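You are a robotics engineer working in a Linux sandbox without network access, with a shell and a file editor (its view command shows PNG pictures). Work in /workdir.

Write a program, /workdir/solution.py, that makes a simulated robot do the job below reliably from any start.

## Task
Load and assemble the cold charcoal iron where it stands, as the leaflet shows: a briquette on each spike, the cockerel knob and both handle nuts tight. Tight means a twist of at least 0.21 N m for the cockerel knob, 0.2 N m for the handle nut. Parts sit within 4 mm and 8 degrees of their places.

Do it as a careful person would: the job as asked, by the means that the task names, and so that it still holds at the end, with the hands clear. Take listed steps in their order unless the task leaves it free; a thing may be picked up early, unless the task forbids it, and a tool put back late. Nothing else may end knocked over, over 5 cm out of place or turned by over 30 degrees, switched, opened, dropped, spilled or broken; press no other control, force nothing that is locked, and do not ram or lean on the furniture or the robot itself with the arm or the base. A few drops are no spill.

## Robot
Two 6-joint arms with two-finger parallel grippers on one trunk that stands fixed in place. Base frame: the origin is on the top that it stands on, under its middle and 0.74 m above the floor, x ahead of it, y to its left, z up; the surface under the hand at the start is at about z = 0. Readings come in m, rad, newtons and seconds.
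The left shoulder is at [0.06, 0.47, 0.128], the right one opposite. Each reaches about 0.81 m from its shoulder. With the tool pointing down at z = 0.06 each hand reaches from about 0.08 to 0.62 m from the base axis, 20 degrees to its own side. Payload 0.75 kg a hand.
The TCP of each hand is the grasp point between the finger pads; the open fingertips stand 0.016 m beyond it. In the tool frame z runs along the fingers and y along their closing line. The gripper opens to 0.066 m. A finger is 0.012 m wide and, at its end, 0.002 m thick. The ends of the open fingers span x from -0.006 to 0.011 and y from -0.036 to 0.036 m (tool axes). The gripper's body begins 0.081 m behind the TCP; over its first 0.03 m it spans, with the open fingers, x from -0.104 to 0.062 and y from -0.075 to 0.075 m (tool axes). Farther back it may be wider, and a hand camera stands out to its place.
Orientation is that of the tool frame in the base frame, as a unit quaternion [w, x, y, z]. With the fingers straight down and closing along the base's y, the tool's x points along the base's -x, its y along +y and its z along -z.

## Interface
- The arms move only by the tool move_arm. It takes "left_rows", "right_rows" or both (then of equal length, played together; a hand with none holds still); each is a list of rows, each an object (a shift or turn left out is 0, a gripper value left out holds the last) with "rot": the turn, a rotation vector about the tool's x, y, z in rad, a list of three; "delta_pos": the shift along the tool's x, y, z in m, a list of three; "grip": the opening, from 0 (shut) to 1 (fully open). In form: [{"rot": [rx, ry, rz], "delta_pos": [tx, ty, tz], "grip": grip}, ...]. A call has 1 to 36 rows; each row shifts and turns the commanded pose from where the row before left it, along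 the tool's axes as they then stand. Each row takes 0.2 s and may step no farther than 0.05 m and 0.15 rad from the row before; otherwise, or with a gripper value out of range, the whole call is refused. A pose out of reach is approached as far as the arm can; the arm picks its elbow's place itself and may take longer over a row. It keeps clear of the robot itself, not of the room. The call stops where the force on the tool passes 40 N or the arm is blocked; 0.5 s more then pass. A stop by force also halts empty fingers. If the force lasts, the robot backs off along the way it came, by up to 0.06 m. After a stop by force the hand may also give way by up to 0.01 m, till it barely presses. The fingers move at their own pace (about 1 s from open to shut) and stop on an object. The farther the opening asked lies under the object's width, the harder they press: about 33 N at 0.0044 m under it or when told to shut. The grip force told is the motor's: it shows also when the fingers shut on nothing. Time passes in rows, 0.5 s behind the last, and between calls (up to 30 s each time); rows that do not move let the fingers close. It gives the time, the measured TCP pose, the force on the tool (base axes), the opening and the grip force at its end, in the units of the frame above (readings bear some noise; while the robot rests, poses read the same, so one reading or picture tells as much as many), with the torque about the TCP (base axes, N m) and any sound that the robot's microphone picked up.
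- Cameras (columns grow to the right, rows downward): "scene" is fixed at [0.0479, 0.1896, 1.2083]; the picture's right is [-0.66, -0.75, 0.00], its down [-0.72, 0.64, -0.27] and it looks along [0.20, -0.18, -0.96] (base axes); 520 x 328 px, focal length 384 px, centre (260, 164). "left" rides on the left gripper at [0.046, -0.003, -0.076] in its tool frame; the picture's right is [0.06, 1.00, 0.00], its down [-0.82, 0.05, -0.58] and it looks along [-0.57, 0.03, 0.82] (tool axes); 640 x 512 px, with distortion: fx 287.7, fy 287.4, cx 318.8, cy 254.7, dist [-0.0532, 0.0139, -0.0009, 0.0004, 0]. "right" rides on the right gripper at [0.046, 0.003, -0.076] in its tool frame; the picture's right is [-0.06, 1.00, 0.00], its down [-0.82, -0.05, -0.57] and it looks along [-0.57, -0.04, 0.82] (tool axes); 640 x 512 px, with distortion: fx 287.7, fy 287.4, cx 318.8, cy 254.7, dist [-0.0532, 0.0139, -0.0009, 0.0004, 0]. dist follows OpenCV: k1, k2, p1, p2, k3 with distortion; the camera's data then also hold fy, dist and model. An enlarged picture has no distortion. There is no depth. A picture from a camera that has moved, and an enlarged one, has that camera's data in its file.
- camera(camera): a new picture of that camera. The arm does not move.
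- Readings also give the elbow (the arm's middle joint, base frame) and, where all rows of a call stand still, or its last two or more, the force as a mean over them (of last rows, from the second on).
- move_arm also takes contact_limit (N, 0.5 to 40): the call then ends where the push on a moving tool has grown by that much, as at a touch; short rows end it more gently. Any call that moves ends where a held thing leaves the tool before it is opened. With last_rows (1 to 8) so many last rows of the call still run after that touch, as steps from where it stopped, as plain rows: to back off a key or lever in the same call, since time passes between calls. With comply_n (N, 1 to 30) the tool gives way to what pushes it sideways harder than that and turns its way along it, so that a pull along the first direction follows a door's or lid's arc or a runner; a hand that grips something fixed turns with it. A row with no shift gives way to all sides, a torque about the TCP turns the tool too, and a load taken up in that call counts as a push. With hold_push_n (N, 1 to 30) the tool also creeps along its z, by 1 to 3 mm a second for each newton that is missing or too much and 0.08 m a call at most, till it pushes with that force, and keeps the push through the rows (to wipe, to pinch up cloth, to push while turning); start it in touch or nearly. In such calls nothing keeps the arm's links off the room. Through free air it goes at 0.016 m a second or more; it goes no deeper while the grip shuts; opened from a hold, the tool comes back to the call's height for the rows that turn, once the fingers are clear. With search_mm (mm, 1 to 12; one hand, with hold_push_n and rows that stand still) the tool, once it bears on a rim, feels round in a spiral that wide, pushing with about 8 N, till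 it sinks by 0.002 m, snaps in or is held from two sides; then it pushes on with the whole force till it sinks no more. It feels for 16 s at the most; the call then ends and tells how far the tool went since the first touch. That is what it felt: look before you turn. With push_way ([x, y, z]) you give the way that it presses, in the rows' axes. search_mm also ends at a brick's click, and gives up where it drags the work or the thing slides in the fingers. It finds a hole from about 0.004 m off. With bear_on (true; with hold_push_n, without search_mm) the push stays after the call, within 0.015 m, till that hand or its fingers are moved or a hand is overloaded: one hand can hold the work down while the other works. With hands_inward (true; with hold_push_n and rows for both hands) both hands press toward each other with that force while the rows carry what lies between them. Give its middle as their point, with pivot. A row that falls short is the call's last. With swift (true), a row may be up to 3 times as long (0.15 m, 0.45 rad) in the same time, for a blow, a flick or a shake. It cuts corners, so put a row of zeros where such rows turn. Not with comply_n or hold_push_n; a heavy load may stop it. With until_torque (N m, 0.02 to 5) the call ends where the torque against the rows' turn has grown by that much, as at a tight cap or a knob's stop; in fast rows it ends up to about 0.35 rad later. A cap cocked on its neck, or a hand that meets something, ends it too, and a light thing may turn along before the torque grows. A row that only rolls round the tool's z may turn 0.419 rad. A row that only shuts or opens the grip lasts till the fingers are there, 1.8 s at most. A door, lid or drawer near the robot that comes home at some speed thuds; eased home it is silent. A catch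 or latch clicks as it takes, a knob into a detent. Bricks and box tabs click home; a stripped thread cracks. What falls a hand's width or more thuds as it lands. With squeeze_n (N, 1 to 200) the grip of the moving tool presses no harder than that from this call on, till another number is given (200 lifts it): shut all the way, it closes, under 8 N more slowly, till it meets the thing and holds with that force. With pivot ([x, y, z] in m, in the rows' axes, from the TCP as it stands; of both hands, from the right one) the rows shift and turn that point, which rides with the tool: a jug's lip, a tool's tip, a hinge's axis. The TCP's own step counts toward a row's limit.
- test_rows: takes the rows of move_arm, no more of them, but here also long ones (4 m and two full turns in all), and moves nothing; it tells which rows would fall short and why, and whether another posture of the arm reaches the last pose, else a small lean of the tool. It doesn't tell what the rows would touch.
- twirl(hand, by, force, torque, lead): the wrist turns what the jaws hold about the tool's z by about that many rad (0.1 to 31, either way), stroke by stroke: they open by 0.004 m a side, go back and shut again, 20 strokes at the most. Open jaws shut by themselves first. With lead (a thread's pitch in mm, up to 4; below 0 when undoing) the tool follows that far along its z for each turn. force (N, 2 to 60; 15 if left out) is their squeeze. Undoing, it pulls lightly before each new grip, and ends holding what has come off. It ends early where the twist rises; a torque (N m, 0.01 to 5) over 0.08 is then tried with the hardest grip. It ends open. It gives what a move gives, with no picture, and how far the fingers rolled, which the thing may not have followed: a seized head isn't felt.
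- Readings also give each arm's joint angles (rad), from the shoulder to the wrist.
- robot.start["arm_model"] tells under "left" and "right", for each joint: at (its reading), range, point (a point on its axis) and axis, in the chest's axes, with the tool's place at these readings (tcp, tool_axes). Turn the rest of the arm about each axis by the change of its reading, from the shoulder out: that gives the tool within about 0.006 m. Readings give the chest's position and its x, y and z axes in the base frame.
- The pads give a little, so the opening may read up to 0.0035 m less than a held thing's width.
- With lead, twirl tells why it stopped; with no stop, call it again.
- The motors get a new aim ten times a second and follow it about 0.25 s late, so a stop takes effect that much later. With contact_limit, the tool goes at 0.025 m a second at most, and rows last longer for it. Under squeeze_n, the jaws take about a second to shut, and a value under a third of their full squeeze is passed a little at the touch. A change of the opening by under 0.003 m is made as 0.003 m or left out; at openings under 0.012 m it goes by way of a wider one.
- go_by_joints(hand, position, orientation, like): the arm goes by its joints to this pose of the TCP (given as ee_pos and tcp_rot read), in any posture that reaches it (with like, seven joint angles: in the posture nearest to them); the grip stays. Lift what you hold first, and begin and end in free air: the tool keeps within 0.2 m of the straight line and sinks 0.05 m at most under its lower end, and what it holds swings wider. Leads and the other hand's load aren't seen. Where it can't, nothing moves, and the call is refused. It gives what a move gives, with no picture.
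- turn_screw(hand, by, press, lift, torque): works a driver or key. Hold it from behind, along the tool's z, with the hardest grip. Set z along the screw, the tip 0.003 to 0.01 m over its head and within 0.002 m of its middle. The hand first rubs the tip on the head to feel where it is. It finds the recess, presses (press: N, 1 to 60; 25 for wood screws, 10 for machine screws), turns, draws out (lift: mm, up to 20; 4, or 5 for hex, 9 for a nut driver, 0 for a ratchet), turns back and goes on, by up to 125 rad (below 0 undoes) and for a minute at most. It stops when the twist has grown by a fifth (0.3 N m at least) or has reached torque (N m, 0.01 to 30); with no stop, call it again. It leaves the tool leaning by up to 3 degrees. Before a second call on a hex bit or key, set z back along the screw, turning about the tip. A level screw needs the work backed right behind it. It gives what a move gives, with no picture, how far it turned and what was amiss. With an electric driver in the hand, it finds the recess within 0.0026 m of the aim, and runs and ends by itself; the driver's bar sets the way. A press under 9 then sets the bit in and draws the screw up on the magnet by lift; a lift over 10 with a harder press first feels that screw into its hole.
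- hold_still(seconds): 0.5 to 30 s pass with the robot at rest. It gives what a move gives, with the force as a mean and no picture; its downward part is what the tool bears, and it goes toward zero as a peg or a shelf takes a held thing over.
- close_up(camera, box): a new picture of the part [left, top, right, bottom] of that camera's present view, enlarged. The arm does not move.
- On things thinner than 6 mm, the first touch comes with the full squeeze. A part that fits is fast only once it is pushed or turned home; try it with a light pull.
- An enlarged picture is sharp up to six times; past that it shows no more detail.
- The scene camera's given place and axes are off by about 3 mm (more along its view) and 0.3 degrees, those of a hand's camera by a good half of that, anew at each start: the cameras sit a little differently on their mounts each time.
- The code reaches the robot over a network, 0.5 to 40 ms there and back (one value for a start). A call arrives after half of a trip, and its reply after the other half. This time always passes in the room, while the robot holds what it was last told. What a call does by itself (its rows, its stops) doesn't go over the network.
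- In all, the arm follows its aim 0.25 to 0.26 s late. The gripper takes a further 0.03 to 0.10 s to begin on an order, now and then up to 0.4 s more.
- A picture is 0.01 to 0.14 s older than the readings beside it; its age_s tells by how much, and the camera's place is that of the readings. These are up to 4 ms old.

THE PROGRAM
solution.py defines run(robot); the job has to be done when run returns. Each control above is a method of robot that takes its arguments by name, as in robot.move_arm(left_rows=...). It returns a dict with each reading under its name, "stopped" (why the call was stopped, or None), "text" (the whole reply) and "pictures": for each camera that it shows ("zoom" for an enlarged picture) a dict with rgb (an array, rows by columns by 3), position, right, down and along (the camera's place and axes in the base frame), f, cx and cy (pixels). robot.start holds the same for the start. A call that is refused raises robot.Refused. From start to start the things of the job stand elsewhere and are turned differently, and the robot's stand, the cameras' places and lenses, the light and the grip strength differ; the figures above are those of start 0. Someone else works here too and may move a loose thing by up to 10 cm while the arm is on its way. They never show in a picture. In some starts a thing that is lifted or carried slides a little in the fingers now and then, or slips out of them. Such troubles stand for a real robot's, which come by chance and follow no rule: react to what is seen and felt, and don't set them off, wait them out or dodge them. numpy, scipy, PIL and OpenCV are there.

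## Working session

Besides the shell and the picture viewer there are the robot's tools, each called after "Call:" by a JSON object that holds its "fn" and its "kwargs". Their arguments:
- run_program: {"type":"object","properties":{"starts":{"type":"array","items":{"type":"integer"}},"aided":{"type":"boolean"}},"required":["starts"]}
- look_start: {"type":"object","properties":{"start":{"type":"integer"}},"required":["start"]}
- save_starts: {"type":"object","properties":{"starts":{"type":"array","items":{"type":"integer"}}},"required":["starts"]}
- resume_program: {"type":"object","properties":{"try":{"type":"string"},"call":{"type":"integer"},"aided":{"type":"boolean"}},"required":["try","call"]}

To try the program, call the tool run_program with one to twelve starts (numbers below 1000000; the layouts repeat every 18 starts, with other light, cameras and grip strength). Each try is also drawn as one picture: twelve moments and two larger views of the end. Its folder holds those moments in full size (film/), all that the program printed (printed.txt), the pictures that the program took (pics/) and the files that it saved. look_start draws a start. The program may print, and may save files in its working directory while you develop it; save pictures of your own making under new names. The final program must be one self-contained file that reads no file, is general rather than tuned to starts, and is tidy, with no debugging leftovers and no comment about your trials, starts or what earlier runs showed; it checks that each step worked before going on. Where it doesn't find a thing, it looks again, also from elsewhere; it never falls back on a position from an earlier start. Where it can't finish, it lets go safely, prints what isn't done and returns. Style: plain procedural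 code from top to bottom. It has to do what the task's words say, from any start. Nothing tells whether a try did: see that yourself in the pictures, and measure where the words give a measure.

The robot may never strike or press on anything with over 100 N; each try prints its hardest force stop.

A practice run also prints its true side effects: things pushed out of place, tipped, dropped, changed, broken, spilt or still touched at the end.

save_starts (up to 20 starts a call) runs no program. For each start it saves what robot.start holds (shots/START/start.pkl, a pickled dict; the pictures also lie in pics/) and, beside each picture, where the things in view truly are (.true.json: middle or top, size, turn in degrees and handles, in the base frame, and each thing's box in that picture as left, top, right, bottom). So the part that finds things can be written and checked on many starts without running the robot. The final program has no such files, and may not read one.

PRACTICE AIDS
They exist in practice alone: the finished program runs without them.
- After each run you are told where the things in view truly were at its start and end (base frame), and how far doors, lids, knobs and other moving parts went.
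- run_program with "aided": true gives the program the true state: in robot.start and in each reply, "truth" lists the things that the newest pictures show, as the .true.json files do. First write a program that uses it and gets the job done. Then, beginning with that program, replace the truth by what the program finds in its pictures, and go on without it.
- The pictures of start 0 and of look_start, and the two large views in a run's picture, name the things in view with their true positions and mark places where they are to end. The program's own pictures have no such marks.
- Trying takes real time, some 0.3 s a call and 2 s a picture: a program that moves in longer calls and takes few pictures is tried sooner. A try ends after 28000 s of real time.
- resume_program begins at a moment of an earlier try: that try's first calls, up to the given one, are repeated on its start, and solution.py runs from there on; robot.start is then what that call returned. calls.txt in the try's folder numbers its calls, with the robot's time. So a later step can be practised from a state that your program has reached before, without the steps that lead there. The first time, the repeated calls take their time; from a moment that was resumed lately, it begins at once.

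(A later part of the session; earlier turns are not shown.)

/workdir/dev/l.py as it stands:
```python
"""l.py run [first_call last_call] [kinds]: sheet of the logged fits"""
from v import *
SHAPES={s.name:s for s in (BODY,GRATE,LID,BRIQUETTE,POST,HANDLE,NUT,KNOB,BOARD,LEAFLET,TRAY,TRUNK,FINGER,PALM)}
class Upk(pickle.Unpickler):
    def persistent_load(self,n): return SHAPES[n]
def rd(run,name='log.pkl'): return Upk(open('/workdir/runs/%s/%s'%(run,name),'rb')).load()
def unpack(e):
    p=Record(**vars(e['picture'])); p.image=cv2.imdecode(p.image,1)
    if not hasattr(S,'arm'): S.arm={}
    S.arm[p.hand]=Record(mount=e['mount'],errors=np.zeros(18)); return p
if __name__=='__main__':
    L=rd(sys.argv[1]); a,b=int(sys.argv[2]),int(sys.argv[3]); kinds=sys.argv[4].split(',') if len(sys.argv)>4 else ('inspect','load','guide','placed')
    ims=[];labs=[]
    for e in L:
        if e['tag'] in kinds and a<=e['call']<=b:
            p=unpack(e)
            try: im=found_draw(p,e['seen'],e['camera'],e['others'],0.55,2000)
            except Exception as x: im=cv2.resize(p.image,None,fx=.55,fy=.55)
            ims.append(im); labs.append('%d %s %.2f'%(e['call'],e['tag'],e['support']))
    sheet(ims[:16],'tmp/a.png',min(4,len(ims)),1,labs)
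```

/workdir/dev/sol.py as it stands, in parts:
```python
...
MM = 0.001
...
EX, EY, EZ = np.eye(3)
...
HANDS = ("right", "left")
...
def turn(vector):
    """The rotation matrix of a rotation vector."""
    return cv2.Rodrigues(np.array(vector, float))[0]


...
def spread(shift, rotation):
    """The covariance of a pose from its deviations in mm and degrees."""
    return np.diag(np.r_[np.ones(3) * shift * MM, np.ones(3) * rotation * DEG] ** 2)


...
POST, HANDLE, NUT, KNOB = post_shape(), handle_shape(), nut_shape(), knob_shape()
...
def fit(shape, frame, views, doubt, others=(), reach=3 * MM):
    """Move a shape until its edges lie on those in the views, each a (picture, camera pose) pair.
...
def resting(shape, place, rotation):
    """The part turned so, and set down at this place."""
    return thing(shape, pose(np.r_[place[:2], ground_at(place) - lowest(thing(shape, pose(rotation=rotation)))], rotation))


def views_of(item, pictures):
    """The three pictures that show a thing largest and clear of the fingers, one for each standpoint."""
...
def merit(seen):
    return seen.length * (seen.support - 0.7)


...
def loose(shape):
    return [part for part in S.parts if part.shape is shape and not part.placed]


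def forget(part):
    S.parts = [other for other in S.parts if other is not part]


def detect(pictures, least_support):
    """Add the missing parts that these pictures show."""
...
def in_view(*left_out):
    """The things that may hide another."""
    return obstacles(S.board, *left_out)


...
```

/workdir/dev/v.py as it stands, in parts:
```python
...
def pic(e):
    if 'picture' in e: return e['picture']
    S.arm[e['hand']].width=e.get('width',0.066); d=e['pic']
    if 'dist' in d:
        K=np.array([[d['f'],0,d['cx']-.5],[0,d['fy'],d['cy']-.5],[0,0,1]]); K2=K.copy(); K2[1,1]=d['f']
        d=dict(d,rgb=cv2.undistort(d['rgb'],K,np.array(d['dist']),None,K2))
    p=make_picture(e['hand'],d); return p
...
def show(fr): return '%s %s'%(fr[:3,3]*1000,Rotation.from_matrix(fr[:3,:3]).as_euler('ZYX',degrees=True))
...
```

```bash
cd /workdir && cat src/40_vision.py src/42_search.py
```

```text
# ---------------------------------------------------------------- pictures

HUES = np.array([[0, 1, 0], [3, -3, 0], [0, 2, -2]], np.float32)  # brightness and two hues from log colours


def camera_pose(data):
    axes = np.array([data["right"], data["down"], data["along"]]).T
    return pose(data["position"], Rotation.from_matrix(axes).as_matrix())


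def make_picture(hand, data):
    arm = S.arm[hand]
    return Record(hand=hand, image=data["rgb"], f=data["f"], centre=np.array([data["cx"], data["cy"]]), width=arm.width,
                  joints=backward(hand, camera_pose(data) @ inverse(arm.mount)))


def look(hand, points=None, margin=8 * MM):
    """A picture of the hand's camera, enlarged around these points as far as it shows them."""
    lens = S.arm[hand].lens
    size = np.array(lens["rgb"].shape[1::-1], float)
    middle, share = size / 2, 1.0
    if points is not None:
        local = carry(inverse(camera_on(hand, tool_now(hand))), np.atleast_2d(points))
        rays = np.clip(local[:, :2] / np.maximum(local[:, 2:], 0.01), -1.3, 1.3)
        spots = [lens["cx"], lens["cy"]] + lens["f"] * rays * (1 + 0.7 * lens["dist"][0] * norm(rays)[:, None] ** 2)
        border = lens["f"] * margin / max(local[:, 2].mean(), 0.05)
        low, high = np.clip(spots.min(0) - border, 0, size), np.clip(spots.max(0) + border, 0, size)
        share = np.clip(((high - low) / size).max(), 1 / 6, 1)
        middle = np.clip((low + high) / 2, share * size / 2, size - share * size / 2)
    box = np.r_[middle - share * size / 2, middle + share * size / 2].round().astype(int).tolist()
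    return make_picture(hand, S.robot.close_up(camera=hand, box=box)["pictures"]["zoom"])


def camera_on(hand, tool, errors=None):
    errors = S.arm[hand].errors if errors is None else errors
    return tool @ nudged(S.arm[hand].mount, errors[12:])


def camera_of(picture, errors=None):
    return camera_on(picture.hand, true_tool(picture.hand, picture.joints, errors), errors)


def pixels(picture, camera, points):
    local = carry(inverse(camera), points)
    return picture.centre - 0.5 + picture.f * local[..., :2] / np.maximum(local[..., 2:], 0.01)


def in_picture(picture, spots, border=2):
    return np.all((spots > border) & (spots < np.array(picture.image.shape[1::-1]) - 1 - border), axis=-1)


def ray_to_level(picture, camera, spot, height):
    ray = camera[:3, :3] @ np.r_[(np.asarray(spot) + 0.5 - picture.centre) / picture.f, 1]
    return camera[:3, 3] + ray * (height - camera[2, 3]) / min(ray[2], -0.05)


def hidden(points, eye, things, margin):
    """Which points these things, grown by the margin, hide from the eye."""
    result = np.zeros(len(points), bool)
    for other in things:
        back = inverse(other.frame)
        local, origin = carry(back, points), carry(back, eye)
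        rays = unit(local - origin)
        for piece in other.shape.pieces:
            towards = piece.middle - origin
            near = ~result & (towards @ towards - (rays @ towards) ** 2 < (piece.radius + 2 * abs(margin)) ** 2)
            if near.any():
                here = local[near] @ piece.planes[:, :3].T + piece.planes[:, 3] - margin
                drop = here - (piece.planes[:, :3] @ origin + piece.planes[:, 3] - margin) + 1e-12
                share = here / drop
                result[near] = np.where(drop > 0, share, 0).max(1).clip(0) < np.where(drop < 0, share, 1).min(1).clip(None, 1)
    return result


def shown_edges(shape, frame, eye):
    """The edge samples that face the eye: their points, the ways across them (outwards, on an
    outline), their lengths and kinds, and whether they lie on an outline."""
    edges = shape.edges
    sight = unit(carry(inverse(frame), eye) - edges[:, :3])
    one, other = (edges[:, 6:9] * sight).sum(1), (edges[:, 9:12] * sight).sum(1)
    outer = one * other < 0
    shown = outer | (edges[:, 13] != SMOOTH) & (np.minimum(one, other) > 0.1)
    edges, outer = edges[shown], outer[shown]
    across = np.cross(edges[:, 3:6], sight[shown])
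    across[outer & ((across * (edges[:, 6:9] + edges[:, 9:12])).sum(1) < 0)] *= -1
    return carry(frame, edges[:, :3]), unit(across) @ frame[:3, :3].T, edges[:, 12] * norm(across), edges[:, 13], outer


def visible_edges(shape, frame, picture, camera, others):
    """Those of them that this picture shows."""
    points, across, lengths, kinds, _ = shown_edges(shape, frame, camera[:3, 3])
    keep = in_picture(picture, pixels(picture, camera, points))
    for things, margin in ((own_fingers(picture, camera), 1.2), ([thing(shape, frame)], -0.15), (others, 0.3)):
        keep[keep] = ~hidden(points[keep], camera[:3, 3], things, margin * MM)
    return points[keep], across[keep], lengths[keep], kinds[keep]


def measure_edges(picture, camera, points, across, kinds, reach):
    """Scan the picture across each edge sample. Gives the offsets (m) and strengths of its steps."""
    pixel = np.median(carry(inverse(camera), points)[:, 2]) / picture.f
    step = max(reach / 10, 0.4 * pixel)
    offsets = np.arange(-12, 13) * step
    spots = pixels(picture, camera, points[:, None] + offsets[:, None] * across[:, None]).astype(np.float32)
    blur = max(0.8, 0.7 * step / pixel, 0.1 * MM / pixel)
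    scan = cv2.remap(cv2.GaussianBlur(picture.image.astype(np.float32), (0, 0), blur), spots[..., 0], spots[..., 1],
                     cv2.INTER_LINEAR, borderMode=cv2.BORDER_REPLICATE)
    rise = (scan[:, 2:] - scan[:, :-2]) / (scan.mean(1, keepdims=True) + 10) @ HUES.T
    slope = norm(rise) * 1.5 * blur * pixel / step * ((kinds != DARK_INSIDE)[:, None] | (rise[..., 0] > 0))
    before, here, after = slope[:, :-2], slope[:, 1:-1], slope[:, 2:]
    bend = np.minimum(before - 2 * here + after, -1e-9)
    strength = (here > before) * (here >= after) * here ** 2 / (here ** 2 + 0.15 ** 2)
    return offsets[2:-2] + step * np.clip(0.5 * (before - after) / bend, -0.5, 0.5), strength, pixel


def fit(shape, frame, views, doubt, others=(), reach=3 * MM):
    """Move a shape until its edges lie on those in the views, each a (picture, camera pose) pair.
    doubt is the covariance of the given pose. The result holds the pose, what the pictures alone
    tell about it (weight and pull, the normal equations), and the share of its edges that were found."""
    start, stiffness = frame, np.linalg.inv(doubt)
    result = Record(shape=shape, frame=frame, weight=np.zeros((6, 6)), pull=np.zeros(6), support=0.0, length=0.0)
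    for reach in (reach, reach, 0.6 * reach, max(0.3 * reach, 0.8 * MM), 0.8 * MM):
        scans = []
        for picture, camera in views:
            points, across, lengths, kinds = visible_edges(shape, frame, picture, camera, others)
            if len(points) >= 5:
                offsets, strength, pixel = measure_edges(picture, camera, points, across, kinds, reach)
                scans.append((points, across, lengths, offsets, strength, np.full(len(points), pixel)))
        if not scans:
            return result
        points, across, lengths, offsets, strength, pixel = map(np.concatenate, zip(*scans))
        slopes = np.c_[across, np.cross(points - frame[:3, 3], across)]
        worth = lengths / (8 * MM + 0.15 * shape.radius) / ((0.1 * MM) ** 2 + (0.25 * pixel) ** 2 + (0.1 * reach) ** 2)
        change, drift = np.zeros(6), change_to(start, frame)
        for narrowing in (0.6, 0.45, 0.35, 0.3):
            width = np.maximum(narrowing * reach, 0.8 * pixel)[:, None]
            match = strength * np.exp(-0.5 * ((offsets - (slopes @ change)[:, None]) / width) ** 2)
            found = match.sum(1) + 1e-9
            trust = worth * found / (found + 0.3)
            weight, pull = (slopes.T * trust) @ slopes, (slopes.T * trust) @ ((match * offsets).sum(1) / found)
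            change = np.linalg.solve(weight + stiffness, pull - stiffness @ drift)
        frame = nudged(frame, change)
        result = Record(shape=shape, frame=frame, weight=weight, pull=pull - weight @ change,
                        support=np.minimum(2 * found, 1) @ lengths / lengths.sum(), length=lengths.sum())
    return result


# ---------------------------------------------------------------- finding things

def tones(image):
    """Brightness and yellowness of each pixel; shade shifts only the first."""
    red, green, blue = np.log(image.astype(np.float32) + 8).transpose(2, 0, 1)
    return np.dstack([green, green - blue - 1.35 * (red - green)])


def colour_maps(hand, image):
    """How much each pixel looks like each kind of part, against the usual tones of the table."""
    bright, yellow = (tones(cv2.GaussianBlur(image, (0, 0), 0.7)) - S.arm[hand].ground).transpose(2, 0, 1)
    bright = bright - max(np.percentile(bright, 70) - 0.15, 0)  # the exposure varies
    brass = np.clip((yellow - 0.05) / 0.15, 0, 1)
    return {"brass": brass, "black": np.clip((-bright - 0.45) / 0.3, 0, 1) * (1 - brass),
            "wood": np.clip((-yellow - 0.08) / 0.12, 0, 1) * np.clip((-bright - 0.2) / 0.3, 0, 1)}


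def edge_maps(image):
    """For each of twelve directions, how clearly an edge crosses it at or beside each pixel."""
    layers = cv2.GaussianBlur(np.log(image.astype(np.float32) + 10) @ HUES.T, (0, 0), 0.7)
    right, down = cv2.Sobel(layers, -1, 1, 0) / 4, cv2.Sobel(layers, -1, 0, 1) / 4
    power = (right ** 2 + down ** 2).sum(2)
    direction = np.arctan2(2 * (right * down).sum(2), (right ** 2 - down ** 2).sum(2))
    maps = [power / (power + 0.15 ** 2) * np.clip(np.cos(direction - k * np.pi / 6), 0, 1) ** 2 for k in range(12)]
    return [cv2.GaussianBlur(cv2.dilate(one.astype(np.float32), np.ones((3, 3))), (0, 0), 0.7) for one in maps]


def shrunk(picture, f):
    scale = min(f / picture.f, 1)
    return Record(**{**vars(picture), "f": picture.f * scale, "centre": picture.centre * scale,
                     "image": cv2.resize(picture.image, None, fx=scale, fy=scale, interpolation=cv2.INTER_AREA)})


def cover(picture, camera, things):
    """The pixels that these things cover."""
    mask = np.zeros(picture.image.shape[:2], np.uint8)
    for item in things:
        for piece in item.shape.pieces:
            corners = carry(item.frame, piece.corners)
            if carry(inverse(camera), corners)[:, 2].max() > 0.02:
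                outline = cv2.convexHull((pixels(picture, camera, corners).clip(-1e4, 1e4) * 16).astype(np.int32))
                cv2.fillConvexPoly(mask, outline, 1, shift=4)
    return mask


def own_fingers(picture, camera):
    return fingers(camera @ inverse(camera_on(picture.hand, np.eye(4))), picture.width)


def search(guesses, picture, camera, radius, others=(), detail=1 * MM):
    """Slide each guess level by up to the radius, to where edges and colours suit it best.
    Gives the guesses at those places with their scores, the best first."""
    distance = carry(inverse(camera), guesses[0].frame[:3, 3])[2]
    small = shrunk(picture, distance / detail)
    span = int(radius * small.f / distance) + 1
    unseen = cv2.dilate(cover(small, camera, own_fingers(small, camera) + list(others)), np.ones((3, 3))) > 0
    colours = colour_maps(picture.hand, small.image)
    layers = np.array(edge_maps(small.image) + list(colours.values()))
    layers[:, unseen] = 0.4
    layers = np.pad(layers, ((0, 0), (2 * span, 2 * span), (2 * span, 2 * span)), constant_values=0.4)
    windows = np.lib.stride_tricks.sliding_window_view(layers, (2 * span + 1, 2 * span + 1), (1, 2))

    def mean_at(layer, spots):
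        spots = spots.round().astype(int) + span
        inside = np.all((spots >= 0) & (spots < windows.shape[2:0:-1]), axis=1)
        chosen = windows[np.broadcast_to(layer, len(spots))[inside], spots[inside, 1], spots[inside, 0]]
        return (chosen.sum(0) + 0.4 * (~inside).sum()) / len(spots)

    results = []
    for guess in guesses:
        points, across, lengths, kinds, outer = shown_edges(guess.shape, guess.frame, camera[:3, 3])
        picks = np.searchsorted(np.cumsum(lengths), (np.arange(70) + 0.5) / 70 * lengths.sum())
        picks = picks[~hidden(points[picks], camera[:3, 3], [guess], -0.15 * MM)]
        points, across, outer = points[picks], across[picks], outer[picks]
        spots = pixels(small, camera, points)
        beside = unit(pixels(small, camera, points + 0.1 * MM * across) - spots)
        score = mean_at((np.arctan2(beside[:, 1], beside[:, 0]) * 12 / np.pi).round().astype(int) % 12, spots)
        if guess.shape.colour:
            layer = 12 + list(colours).index(guess.shape.colour)
            inner = mean_at(layer, (spots - 2 * beside)[outer])
            score = 0.6 * score + 0.2 * inner + 0.2 * (inner - mean_at(layer, (spots + 2.5 * beside)[outer]))
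        row, column = np.unravel_index(score.argmax(), score.shape)
        place = guess.frame[:3, 3]
        spot = pixels(small, camera, place) + [column - span, row - span]
        results.append(Record(shape=guess.shape, frame=pose(ray_to_level(small, camera, spot, place[2]), guess.frame[:3, :3]),
                              score=score[row, column]))
    return sorted(results, key=lambda result: -result.score)
```

```bash
cd /workdir && export OMP_NUM_THREADS=1 OPENBLAS_NUM_THREADS=1 && cat > dev/t41.py <<'EOF'
from l import *
def ld(run,name):
    c,st=rd(run,name)
    for k,v in st.items(): setattr(S,k,v)
def vp(run,c0,c1):
    P=[]
    for e in rd(run):
        if e['tag']=='view' and c0<=e['call']<=c1:
            q=Record(**vars(e['picture'])); q.image=cv2.imdecode(q.image,1); P.append(q)
    return P
if __name__=='__main__':
  for run,ck,kind,c0,c1 in (('032_start1','ck_l794.pkl',NUT,784,794),('032_start9','ck_l942.pkl',NUT,932,942)):
    ld(run,ck); P=vp(run,c0,c1); p=loose(NUT)[0]
    for rot in (np.eye(3),turn(EX*np.pi)):
        for dz in (0,):
            r=resting(NUT,p.frame[:3,3],rot); v=views_of(p,P)
            for doubt in (spread((10,10,4),15),spread((10,10,1),1)):
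                s=fit(NUT,r.frame,v,doubt,in_view(p),5*MM); print(run,rot[2,2].round(),show(s.frame),'%.2f %.0f merit %.1f'%(s.support,s.length*1000,merit(s)*1000))
    forget(p)
    sol.DEBUG=lambda s,pic,spot: print('  id',s.shape.name if s.support else None,show(s.frame) if s.support else '','%.2f %.0f'%(s.support,s.length*1000),pic.f)
    detect(P,.84)
EOF
python dev/t41.py
```

```text
032_start1 1.0 [ 473.74 -363.05   11.09] [ 2.16 12.41 -7.66] 0.86 332 merit 52.1
032_start1 1.0 [ 474.04 -362.96   12.13] [ 0.19 -0.06  0.2 ] 0.94 377 merit 90.8
032_start1 -1.0 [ 474.45 -362.43   15.71] [  3.07   2.59 177.76] 0.95 397 merit 99.0
032_start1 -1.0 [ 474.5  -362.52   15.73] [ -0.05   1.43 179.35] 0.94 399 merit 96.3
  id nut [ 474.42 -362.49   15.82] [-176.18   -3.17 -177.66] 0.95 399 559.8
032_start9 1.0 [ 386.39 -319.88   11.43] [-4.78 -0.98  0.24] 0.86 380 merit 61.7
032_start9 1.0 [ 386.07 -319.94   12.44] [-0.03  0.11 -0.78] 0.87 380 merit 63.9
032_start9 -1.0 [ 385.73 -320.22   18.49] [ -1.32   1.06 179.36] 0.87 371 merit 64.9
032_start9 -1.0 [ 386.42 -320.03   16.48] [ -0.05   0.94 179.84] 0.87 369 merit 61.8
  id nut [ 386.38 -319.93   11.44] [-2.65 -0.79 -0.52] 0.87 380 559.8
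```

```bash
cd /workdir && for d in runs/028_start14 runs/031_start50 runs/032_start14; do echo == $d; grep -E " lid |STOPPED|TROUBLE" $d/detail.txt | grep -vE "guide lid|review|torque grew" | cut -c1-170 | head -42; done; cat dev/fl.py
```

```text
== runs/028_start14
[269] MOVE lid left pitch 25 cost 2.9 [422. 198.   7.] tilt 0 FINAL
[273] inspect lid [ 0.1 -0.   0.4 -0.   0.  -0. ] sup 0.98 len 625
[276] grip lid [ 0.1 -0.6  0.8] [ 0.3  0.4 -0.7 -0.1 -0.1  0.1] 19.5
[278] load lid [ 0.6 -0.5  0.4 -0.6  0.7  0.1] sup 0.99 len 513
[282] load lid [ 0. -0.  0.  0.  0.  0.] sup 1.00 len 511
[284] entry lid [-0.1 -0.3  3. ] [ -0.4   1.5 -12.1]
[285] load lid [-0.   0.1  0.1 -0.3  0.  -0. ] sup 1.00 len 496
[286] seat lid [-0.   0.   0.4  0.1 -0.2 -0.2]
[287] load lid [-0.1 -0.1  0.1  0.3 -0.1  0. ] sup 0.99 len 501
[290] placed lid [-0.5 -0.9 -0.1  0.   0.  -0. ] sup 0.99 len 575
[873] STOPPED move_arm stopped in row 7 (right hand): the held thing left the tool; the commanded pose is now the measured one
== runs/031_start50
[254] MOVE lid left pitch 25 cost 2.8 [422. 198.   8.] tilt 0 FINAL
[258] inspect lid [-0.1 -0.4  0.1 -0.1  0.1  0.2] sup 0.99 len 640
[264] grip lid [ 0.2 -0.6  1.1] [ 1.6  0.8 -0.4 -0.3  0.3 -0.2] 19.5
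[266] load lid [ 0.6  0.  -0.1 -0.8  0.9 -0.4] sup 1.00 len 529
[270] load lid [-0.  0. -0. -0.  0.  0.] sup 0.99 len 527
[278] entry lid [-0.1  0.3 -2.1] [-0.1 -0.4 -7.4]
[279] load lid [-0. -0. -0.  0. -0.  0.] sup 0.98 len 525
[280] seat lid [ 0.1 -0.9  0.5 -0.2 -0.1  0.3]
[281] load lid [-0.   0.   0.1 -0.1 -0.1  0. ] sup 0.98 len 509
[284] placed lid [-0.3 -1.   1.2 -0.   0.   0.2] sup 0.98 len 586
== runs/032_start14
[96] TROUBLE left the tool
[170] TROUBLE left the tool
[291] TROUBLE left the tool
[335] MOVE lid left pitch 25 cost 2.8 [422. 198.   8.] tilt 0 FINAL
[339] inspect lid [0.1 0.4 0.2 0.1 0.1 0. ] sup 0.98 len 643
[346] grip lid [-0.3  1.   0.5] [-0.4 -0.3 -0.8  0.1 -0.2  0.1] 19.5
[348] load lid [ 1.2 -0.4  0.5 -0.5  0.8 -0.2] sup 1.00 len 519
[352] TROUBLE left the tool
[364] MOVE lid left pitch 25 cost 2.6 [418. 201.   8.] tilt 0 FINAL
[366] inspect lid [ 0.5  0.  -0.3  0.1 -0.   0. ] sup 0.98 len 604
[369] grip lid [-0.1  0.1 -1. ] [-0.1  0.7  1.  -0.2  0.   0.2] 19.5
[371] load lid [ 0.8 -0.4  0.4 -0.5  0.6  0. ] sup 1.00 len 528
[375] load lid [-0.  -0.1  0.  -0.   0.   0. ] sup 1.00 len 528
[379] entry lid [ 0.3  0.  -2.4] [ 1.4 -0.4 -2.7]
[380] load lid [ 0.1  0.4  0.  -1.9  0.8  0.5] sup 1.00 len 527
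[382] load lid [-0.1 -0.3  0.2  1.2 -0.   0.7] sup 1.00 len 533
[393] entry lid [0.8 0.4 0.8] [-1.   0.4  0.6]
[394] load lid [-0.  -0.   0.   0.1  0.   0. ] sup 1.00 len 533
[396] load lid [-0. -0.  0. -0. -0. -0.] sup 1.00 len 533
[400] entry lid [ 0.2 -0.1  1.6] [1.2 0.4 1.1]
[401] load lid [-0.  0. -0.  0.  0.  0.] sup 1.00 len 533
[403] load lid [ 0. -0. -0. -0. -0.  0.] sup 1.00 len 533
[414] entry lid [ 0.1  0.1 -2. ] [-0.4  0.3 -1.4]
[415] load lid [ 0. -0.  0.  0. -0.  0.] sup 1.00 len 533
[417] load lid [-0.  0.  0.  0.  0. -0.] sup 1.00 len 533
[418] STOPPED move_arm stopped in row 1 (left hand): the force on the tool passed its limit at 40 N (the readings are from after the stop); the commanded pose is now the 
[418] TROUBLE stopped in row 1 (left hand): the force on the tool passed its limit at 40 N (the readings are from after the stop); the commanded pose is now the measured 
[421] STOPPED move_arm stopped in row 5 (left hand): the force on the tool passed its limit at 40 N (the readings are from after the stop); the commanded pose is now the 
"""fl.py run first last: the follow log"""
from l import *
L=rd(sys.argv[1]); a,b=int(sys.argv[2]),int(sys.argv[3])
np.set_printoptions(precision=1,suppress=True,linewidth=200)
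for e in L:
    if e['tag']=='follow' and a<=e['call']<=b:
        h=e['hand']; g=e['path'][-1]
        print(e['call'],len(e['path']),'T' if e['touching'] else ' ','want',(g-e['start'])*1000,'err',(e['end']-g)*1000,'tcp',(forward(h,e['end'])[:3,3]-forward(h,g)[:3,3])*1000,'F',np.array(e['force']), ('q',e['end'].round(2).tolist()) if e['call']==a else '')
```

```bash
cd /workdir && export OMP_NUM_THREADS=1 OPENBLAS_NUM_THREADS=1 && python dev/fl.py 032_start14 376 421 | cut -c1-190; echo; python dev/fl.py 031_start50 271 280 | cut -c1-190;  python dev/fl.py 028_start14 283 286 | cut -c1-190; python dev/fl.py 032_start14 379 379 | cut -c130-300
```

```text
376 2   want [ 3.5 21.9 -8.   9.8 -8.7  5.9] err [-0.2 -0.5 -3.9 -4.1  5.2  0.1] tcp [0.8 0.5 1.7] F [-5.6 16.5 -6.9] ('q', [1.22, 0.71, 0.91, -0.37, 1.4, -1.84])
377 1   want [ 0.   0.   0.   4.9 -3.5  0. ] err [-0.2  0.  -3.7  2.1  3.8 -2. ] tcp [-0.2 -0.1  1. ] F [-1.6  2.  -5.8] 
378 3 T want [ 0. 29.  0.  0.  0.  0.] err [-2.7 -8.7 -1.2 -0.1 -4.4 10. ] tcp [ 1.8 -0.6  5.4] F [-5.8 14.3  0.3] 
379 1 T want [ 0. 13.  0.  0.  0.  0.] err [  0.1 -12.6  -0.4  -0.1  -0.1   0. ] tcp [ 0.1 -0.4  7.3] F [-3.8  5.3  4.1] 
381 2   want [  3.  -21.    0.6  -2.1   7.6 -11.9] err [ -1.2  19.6 -13.5   1.9   0.7  -3.1] tcp [ 1.1 -2.  -6.9] F [  8.4 -25.6  -6.1] 
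383 2   want [ -2.1  -2.4 -12.2   9.   21.3  14.9] err [ 0.7 -0.7 -2.5  1.4 -1.4 -4.9] tcp [-0.3 -1.   1.2] F [  2.7  -5.5 -12.2] 
384 1   want [ 0.   0.   0.  -3.2  2.3  5.4] err [-0.3 -0.2  5.5  2.9 -3.8  3.6] tcp [-0.5  0.2 -1.8] F [  8.1 -23.6  -4.4] 
385 1   want [ 0.   0.   0.  -2.4  0.   0. ] err [-0.1 -0.1  0.2  2.4  0.2  2. ] tcp [-0.4 -0.1 -0.2] F [  6.2 -17.1  -4.6] 
386 1   want [ 0.   0.   0.  -2.2  0.  -3.9] err [ 0.1 -1.1  1.1 -2.5  2.6  1.9] tcp [0.1 0.8 0.4] F [ 1.4 -3.  -9.7] 
387 1   want [ 0.   0.   0.   2.1 -5.2  0. ] err [-0.3 -0.1 -0.1 -2.2  1.2 -0. ] tcp [0.4 0.4 0.2] F [  4.3 -11.9  -5.3] 
388 1   want [0.  0.  0.  2.9 0.  0. ] err [-0.   0.   1.6 -2.9 -1.4  2. ] tcp [ 0.5  0.2 -0.3] F [ 2.7 -6.6 -9. ] 
389 1   want [0.  0.  0.  2.8 0.  0. ] err [ 0.1 -0.2 -0.4 -2.8  2.8  0. ] tcp [0.3 0.6 0.4] F [ 3.5 -8.4 -8.5] 
390 1   want [ 0.   0.   0.   2.5 -3.7  0. ] err [-0.1 -0.7 -2.9  4.4  4.2  0. ] tcp [-0.8  0.   1. ] F [ -1.5   4.5 -10.6] 
391 1   want [ 0.   0.   0.  -3.9  0.  -4.2] err [-0.  -0.3  6.1  3.8 -7.7  0.2] tcp [-0.6 -0.6 -1.9] F [  8.1 -23.   -3.8] 
392 3 T want [ 0.  23.3  0.   0.   0.   0. ] err [  0.4 -19.    0.1   0.2   3.9  -0. ] tcp [-0.3  0.3 10.6] F [-3.6  7.9 -3.8] 
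393 1 T want [ 0.  22.3  0.   0.   0.   0. ] err [ -0.4 -18.9   0.2  -0.1  -0.    4. ] tcp [ 0.4 -0.3 10.6] F [-2.9 10.  -4.3] 
395 2   want [ -0.2  -4.7 -18.   -2.5  14.9  -9.8] err [ 0.4  5.  -2.5  2.6  6.4  2.8] tcp [-0.9  0.5 -2.3] F [ -1.9   4.3 -11.4] 
397 1   want [ -1.8  -7.3  16.8  -3.1 -18.9   0.7] err [ 1.6 -0.5  7.5 -1.9 -0.3  2.3] tcp [-0.9  1.  -2. ] F [ 12.3 -32.9  -5.4] 
398 1   want [ 0.   0.   0.  -2.8 -7.4  0. ] err [-0.1 -0.2  0.2  0.9  0.3 -0. ] tcp [-0.1  0.1 -0. ] F [  4.4 -12.7  -6.8] 
399 3 T want [ 0.  21.9  0.   0.   0.   0. ] err [ -0.2 -16.8   0.1  -4.1   0.   -2. ] tcp [ 0.9 -0.   9.8] F [-5.9 11.9 -5.2] 
400 1 T want [ 0.  20.9  0.   0.   0.   0. ] err [ -0.8 -19.3  -0.6   0.3  -0.4  -1. ] tcp [ 0.6 -0.4 11.1] F [-3.8  8.6 -4.7] 
402 2   want [ -0.4  -6.4 -16.3   8.2  16.7  -3. ] err [-0.2  6.2  2.5 -6.4  1.6 -8. ] tcp [ 1.   1.3 -3.9] F [  0.3  -2.6 -12.6] 
404 1   want [ 2.8 -2.  -0.   6.1 -6.7 13.3] err [-2.6 -0.1 -5.5  4.9  6.3 -2.3] tcp [0.5 0.6 1.3] F [  4.5 -11.  -11.3] 
405 1   want [ 0.   0.   0.   2.6 -4.1  0. ] err [-0.3 -0.   3.4  4.4 -7.5  3. ] tcp [-0.4 -1.  -1.2] F [  9.5 -23.9  -3.2] 
406 1   want [ 0.   0.   0.  -3.7  4.5 -3.9] err [ 0.1 -0.   0.1  3.7 -4.4  3.9] tcp [-0.5 -1.1 -0.1] F [  5.9 -17.5  -6.3] 
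407 1   want [ 0.   0.   0.  -4.1  4.4 -3.7] err [-0.1 -1.3 -4.5  4.2  7.8 -1.3] tcp [-0.9  0.4  1.7] F [ 2.3 -6.  -9.1] 
408 1   want [ 0.   0.   0.  -3.7 -3.8  0. ] err [ 0.8  0.3 -0.3 -9.   3.3  2. ] tcp [1.  0.9 0.5] F [  3.7 -11.   -4.9] 
409 1   want [ 0.   0.   0.   6.9 -3.   0. ] err [ 0.1 -0.5 -0.5  0.  -2.3 -4. ] tcp [ 0.1 -0.6  0.5] F [  7.2 -20.2  -3.3] 
410 1   want [0. 0. 0. 0. 3. 0.] err [ 0.  -0.6  4.7 -0.1 -4.9  0. ] tcp [-0.  -0.1 -1.1] F [  6.9 -18.3  -5.7] 
411 1   want [0.  0.  0.  0.  0.  3.9] err [-0.4 -0.3 -0.1  1.8  0.1 -3.9] tcp [-0.1 -0.   0.1] F [  4.  -10.8  -7.6] 
412 1   want [0.  0.  0.  0.  0.  3.4] err [ 0.3 -0.6  0.6 -1.7 -0.1  7.6] tcp [0.1 0.1 0.2] F [  5.9 -16.2  -5.3] 
413 3 T want [ 0.  28.2  0.   0.   0.   0. ] err [ -0.1 -12.9  -0.2  -0.1   3.2   0. ] tcp [-0.   0.3  7.3] F [-7.9 21.1 -9.4] 
414 1 T want [ 0.  16.5  0.   0.   0.   0. ] err [  0.5 -13.4  -3.4   0.1   2.1  -2. ] tcp [-0.  -0.7  8.6] F [-3.4  8.3 -6. ] 
416 2   want [  1.7 -15.7  -3.4  -5.6   4.4  -6.5] err [ -2.4  14.6 -15.6   2.4  13.   -7.5] tcp [ 1.   0.2 -3.7] F [  6.3 -13.4 -13.6] 
418 1   want [  1.5 -20.5  36.2  -2.7 -27.6  12.4] err [ -1.9  21.  -20.4   7.7  17.1  -5.4] tcp [-0.1 -0.2 -6.2] F [-4.7 16.2 -7.6] 
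419 1   want [0. 0. 0. 0. 0. 0.] err [-0.1  0.2 -0.1  0.3 -0.3 -2. ] tcp [ 0.  -0.1 -0.1] F [-5.2 14.6 -7.2] 
420 2   want [ -0.   -1.2 -57.    2.4  53.9 -22.1] err [-0.4  0.8 -2.4  2.4  3.9 -5.9] tcp [-0.3  0.3  0.1] F [ -4.8  14.8 -10.8] 
421 26   want [-443.4 -519.2 1072.6  -60.2 -719.3 -188. ] err [  409.6   508.7 -1005.8    66.1   684.8   180. ] tcp [ -81.  -225.1   40.9] F [-6.5 18.4 -6.7] 

271 2   want [ 3.9 18.7  5.  11.3 -7.1  2.7] err [  1.6   4.1 -11.8  -7.5   8.4   4.3] tcp [ 0.8 -0.5  1.8] F [-1.5  4.6 -1.6] ('q', [1.22, 0.72, 0.9, -0.37, 1.41, -1.85])
272 1   want [ 0.   0.   0.   3.6  0.  -6.5] err [ 0.1 -0.5  2.5  6.3 -1.2 -3.5] tcp [-1.3 -0.2 -1. ] F [ -3.7  10.7 -10.8] 
273 1   want [ 0.   0.   0.  -6.8  0.   4.6] err [-0.3  0.4 -3.3  5.7  0.5 -1.6] tcp [-0.6 -0.8  0.4] F [-3.7  7.9 -8.7] 
274 1   want [ 0.   0.   0.  -4.5  2.6  0. ] err [-0.3  0.7 -1.8  4.5 -0.8  0. ] tcp [-0.5 -0.7 -0.1] F [ 2.5 -8.9 -4.6] 
275 1   want [ 0.   0.   0.  -3.5  2.2  0. ] err [ 0.1 -1.   2.1 -5.5 -3.5  0. ] tcp [1.  0.  0.4] F [  4.6 -11.1  -4.6] 
276 1   want [0. 0. 0. 5. 0. 0.] err [ 0.  0.  0. -5.  0.  0.] tcp [0.9 0.3 0.4] F [ 0.6  0.  -6.8] 
277 1   want [0. 0. 0. 5. 0. 0.] err [ 0.6 -0.1  0.1 -1.8  0.1  0. ] tcp [-0.  -0.   0.2] F [ 0.6 -5.6 -4.1] 
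278 3 T want [ 0.  28.4  0.   0.   0.   0. ] err [-0.4 -1.  -0.4  1.9 -2.2 -1. ] tcp [ 0.  -0.5  0.6] F [-0.8  2.7 -1.6] 
280 2 T want [ -1.4 -21.5  69.   -2.8 -66.7  30.5] err [ 0.7  1.7 -7.9 -0.4  4.3  4.5] tcp [ 0.1 -0.9  1.5] F [  8.5 -24.3  -1.6] 
283 2   want [  2.2   3.   37.4   4.4 -22.1  12.5] err [-0.3  4.   2.6 -0.4 -3.   1.5] tcp [ 0.2  0.1 -3. ] F [-0.1 -1.4 -0.6] ('q', [1.22, 0.72, 0.92, -0.36, 1.39, -1.84])
284 3 T want [ 0.  19.4  0.   0.   0.   0. ] err [ 0.1  4.5  5.3 -0.1 -3.6  0. ] tcp [-0.3  0.5 -4.1] F [-5.5 12.8 -4.2] 
286 2 T want [  0.2 -18.3  48.5  -5.1 -53.7  25.4] err [ 1.3 -1.6 -0.8 -3.9  2.  -2.4] tcp [-0.   0.   1.4] F [  6.6 -21.9  -0.8] 
.22, 0.73, 0.9, -0.36, 1.4, -1.83])
```

```bash
cd /workdir && export OMP_NUM_THREADS=1 OPENBLAS_NUM_THREADS=1 && cat > dev/t42.py <<'EOF'
from l import *
np.set_printoptions(precision=1,suppress=True,linewidth=200)
for run in sys.argv[1:]:
    L=[e for e in rd(run) if e['tag']=='follow' and not e['stopped']]
    out=''
    for h in HANDS:
        row=[]
        for j in (0,1,2):
            v={1:[],-1:[]}
            for e in L:
                if e['hand']!=h or e['touching']: continue
                P=np.vstack([e['start'],e['path']]); d=P[-1,j]-P[-2,j]
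                if abs(d)>0.008 and abs(P[-1,j]-P[0,j])>0.01: v[int(np.sign(d))].append((e['end'][j]-P[-1,j])*1000)
            row.append('%5.1f/%5.1f(%d)'%(np.median(v[1] or [0]),np.median(v[-1] or [0]),len(v[1])+len(v[-1])))
        out+=' %s '%h[0]+' '.join(row)
    print(run,out)
EOF
python dev/t42.py $(cd runs; ls -d 032_start*) 031_start50 028_start14 031_start38
```

```text
032_start0  r   2.1/  0.1(31)  -0.2/  4.0(110)  -3.4/  5.7(132) l   1.3/ -0.2(19)  -1.9/  4.2(33)  -2.6/ -2.7(46)
032_start1  r   0.9/ -0.9(28)  -1.3/  2.8(90)  -0.8/  0.1(113) l   0.0/ -1.2(20)  -2.0/  4.0(41)  -1.9/  0.7(54)
032_start10  r   1.3/ -1.5(28)   0.8/  2.8(94)  -2.7/  3.0(107) l  -0.7/  3.0(17)  -3.1/  3.7(40)  -2.5/  4.2(47)
032_start12  r   1.3/ -0.1(27)  -1.1/  4.3(105)   0.4/  0.8(115) l   2.4/  0.9(23)  -3.0/  4.2(54)  -0.6/  3.0(66)
032_start14  r   0.6/ -0.4(23)  -1.1/  4.1(60)  -2.6/  2.8(70) l   1.7/  0.1(18)  -2.0/  5.3(35)   1.7/ -3.6(42)
032_start15  r   1.6/  0.9(37)  -0.9/  3.1(112)  -2.7/  4.5(128) l   0.1/ -1.2(18)  -1.4/  7.2(32)  -0.8/ -0.7(48)
032_start2  r   1.0/  0.7(37)  -1.1/  2.2(106)   0.3/  1.0(127) l  -1.1/ -0.1(29)  -1.1/  3.0(60)   1.5/ -0.7(72)
032_start3  r   0.5/ -1.5(32)  -0.8/  3.0(108)  -1.5/  2.9(129) l   3.2/ -0.6(29)  -4.8/  6.2(64)  -1.0/  4.3(82)
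032_start4  r   1.3/  0.3(95)  -2.9/  3.4(161)  -1.3/  4.2(178) l   0.3/ -0.7(64)  -2.8/  4.8(105)  -3.5/  7.7(112)
032_start6  r  -0.3/ -1.3(27)   1.0/  2.0(64)  -0.8/  2.4(69) l  -0.6/ -2.3(17)  -2.9/  7.1(19)  -2.7/ -2.1(26)
032_start8  r  -0.0/  0.1(41)   0.6/  2.4(146)  -0.0/  1.1(156) l   2.0/ -1.8(24)  -1.6/  1.9(44)  -2.2/  4.4(51)
032_start9  r   1.0/  0.3(41)  -0.0/  3.6(123)  -2.0/  1.0(139) l  -0.3/ -2.4(22)  -1.3/  4.3(41)  -2.1/  6.1(57)
031_start50  r   0.7/  1.4(27)   0.0/  3.9(92)  -2.4/  4.4(106) l   0.6/ -1.6(17)  -1.7/  2.0(50)  -1.4/  1.0(51)
028_start14  r   0.2/  0.5(31)  -1.6/  4.9(93)  -3.5/  5.3(114) l   1.7/  0.9(17)  -1.3/  5.2(43)   1.2/  1.5(46)
031_start38  r   0.4/ -0.3(25)   0.9/  3.3(83)  -0.2/  2.1(101) l   0.1/ -0.3(20)  -0.5/  4.2(44)  -0.0/  2.9(47)
```

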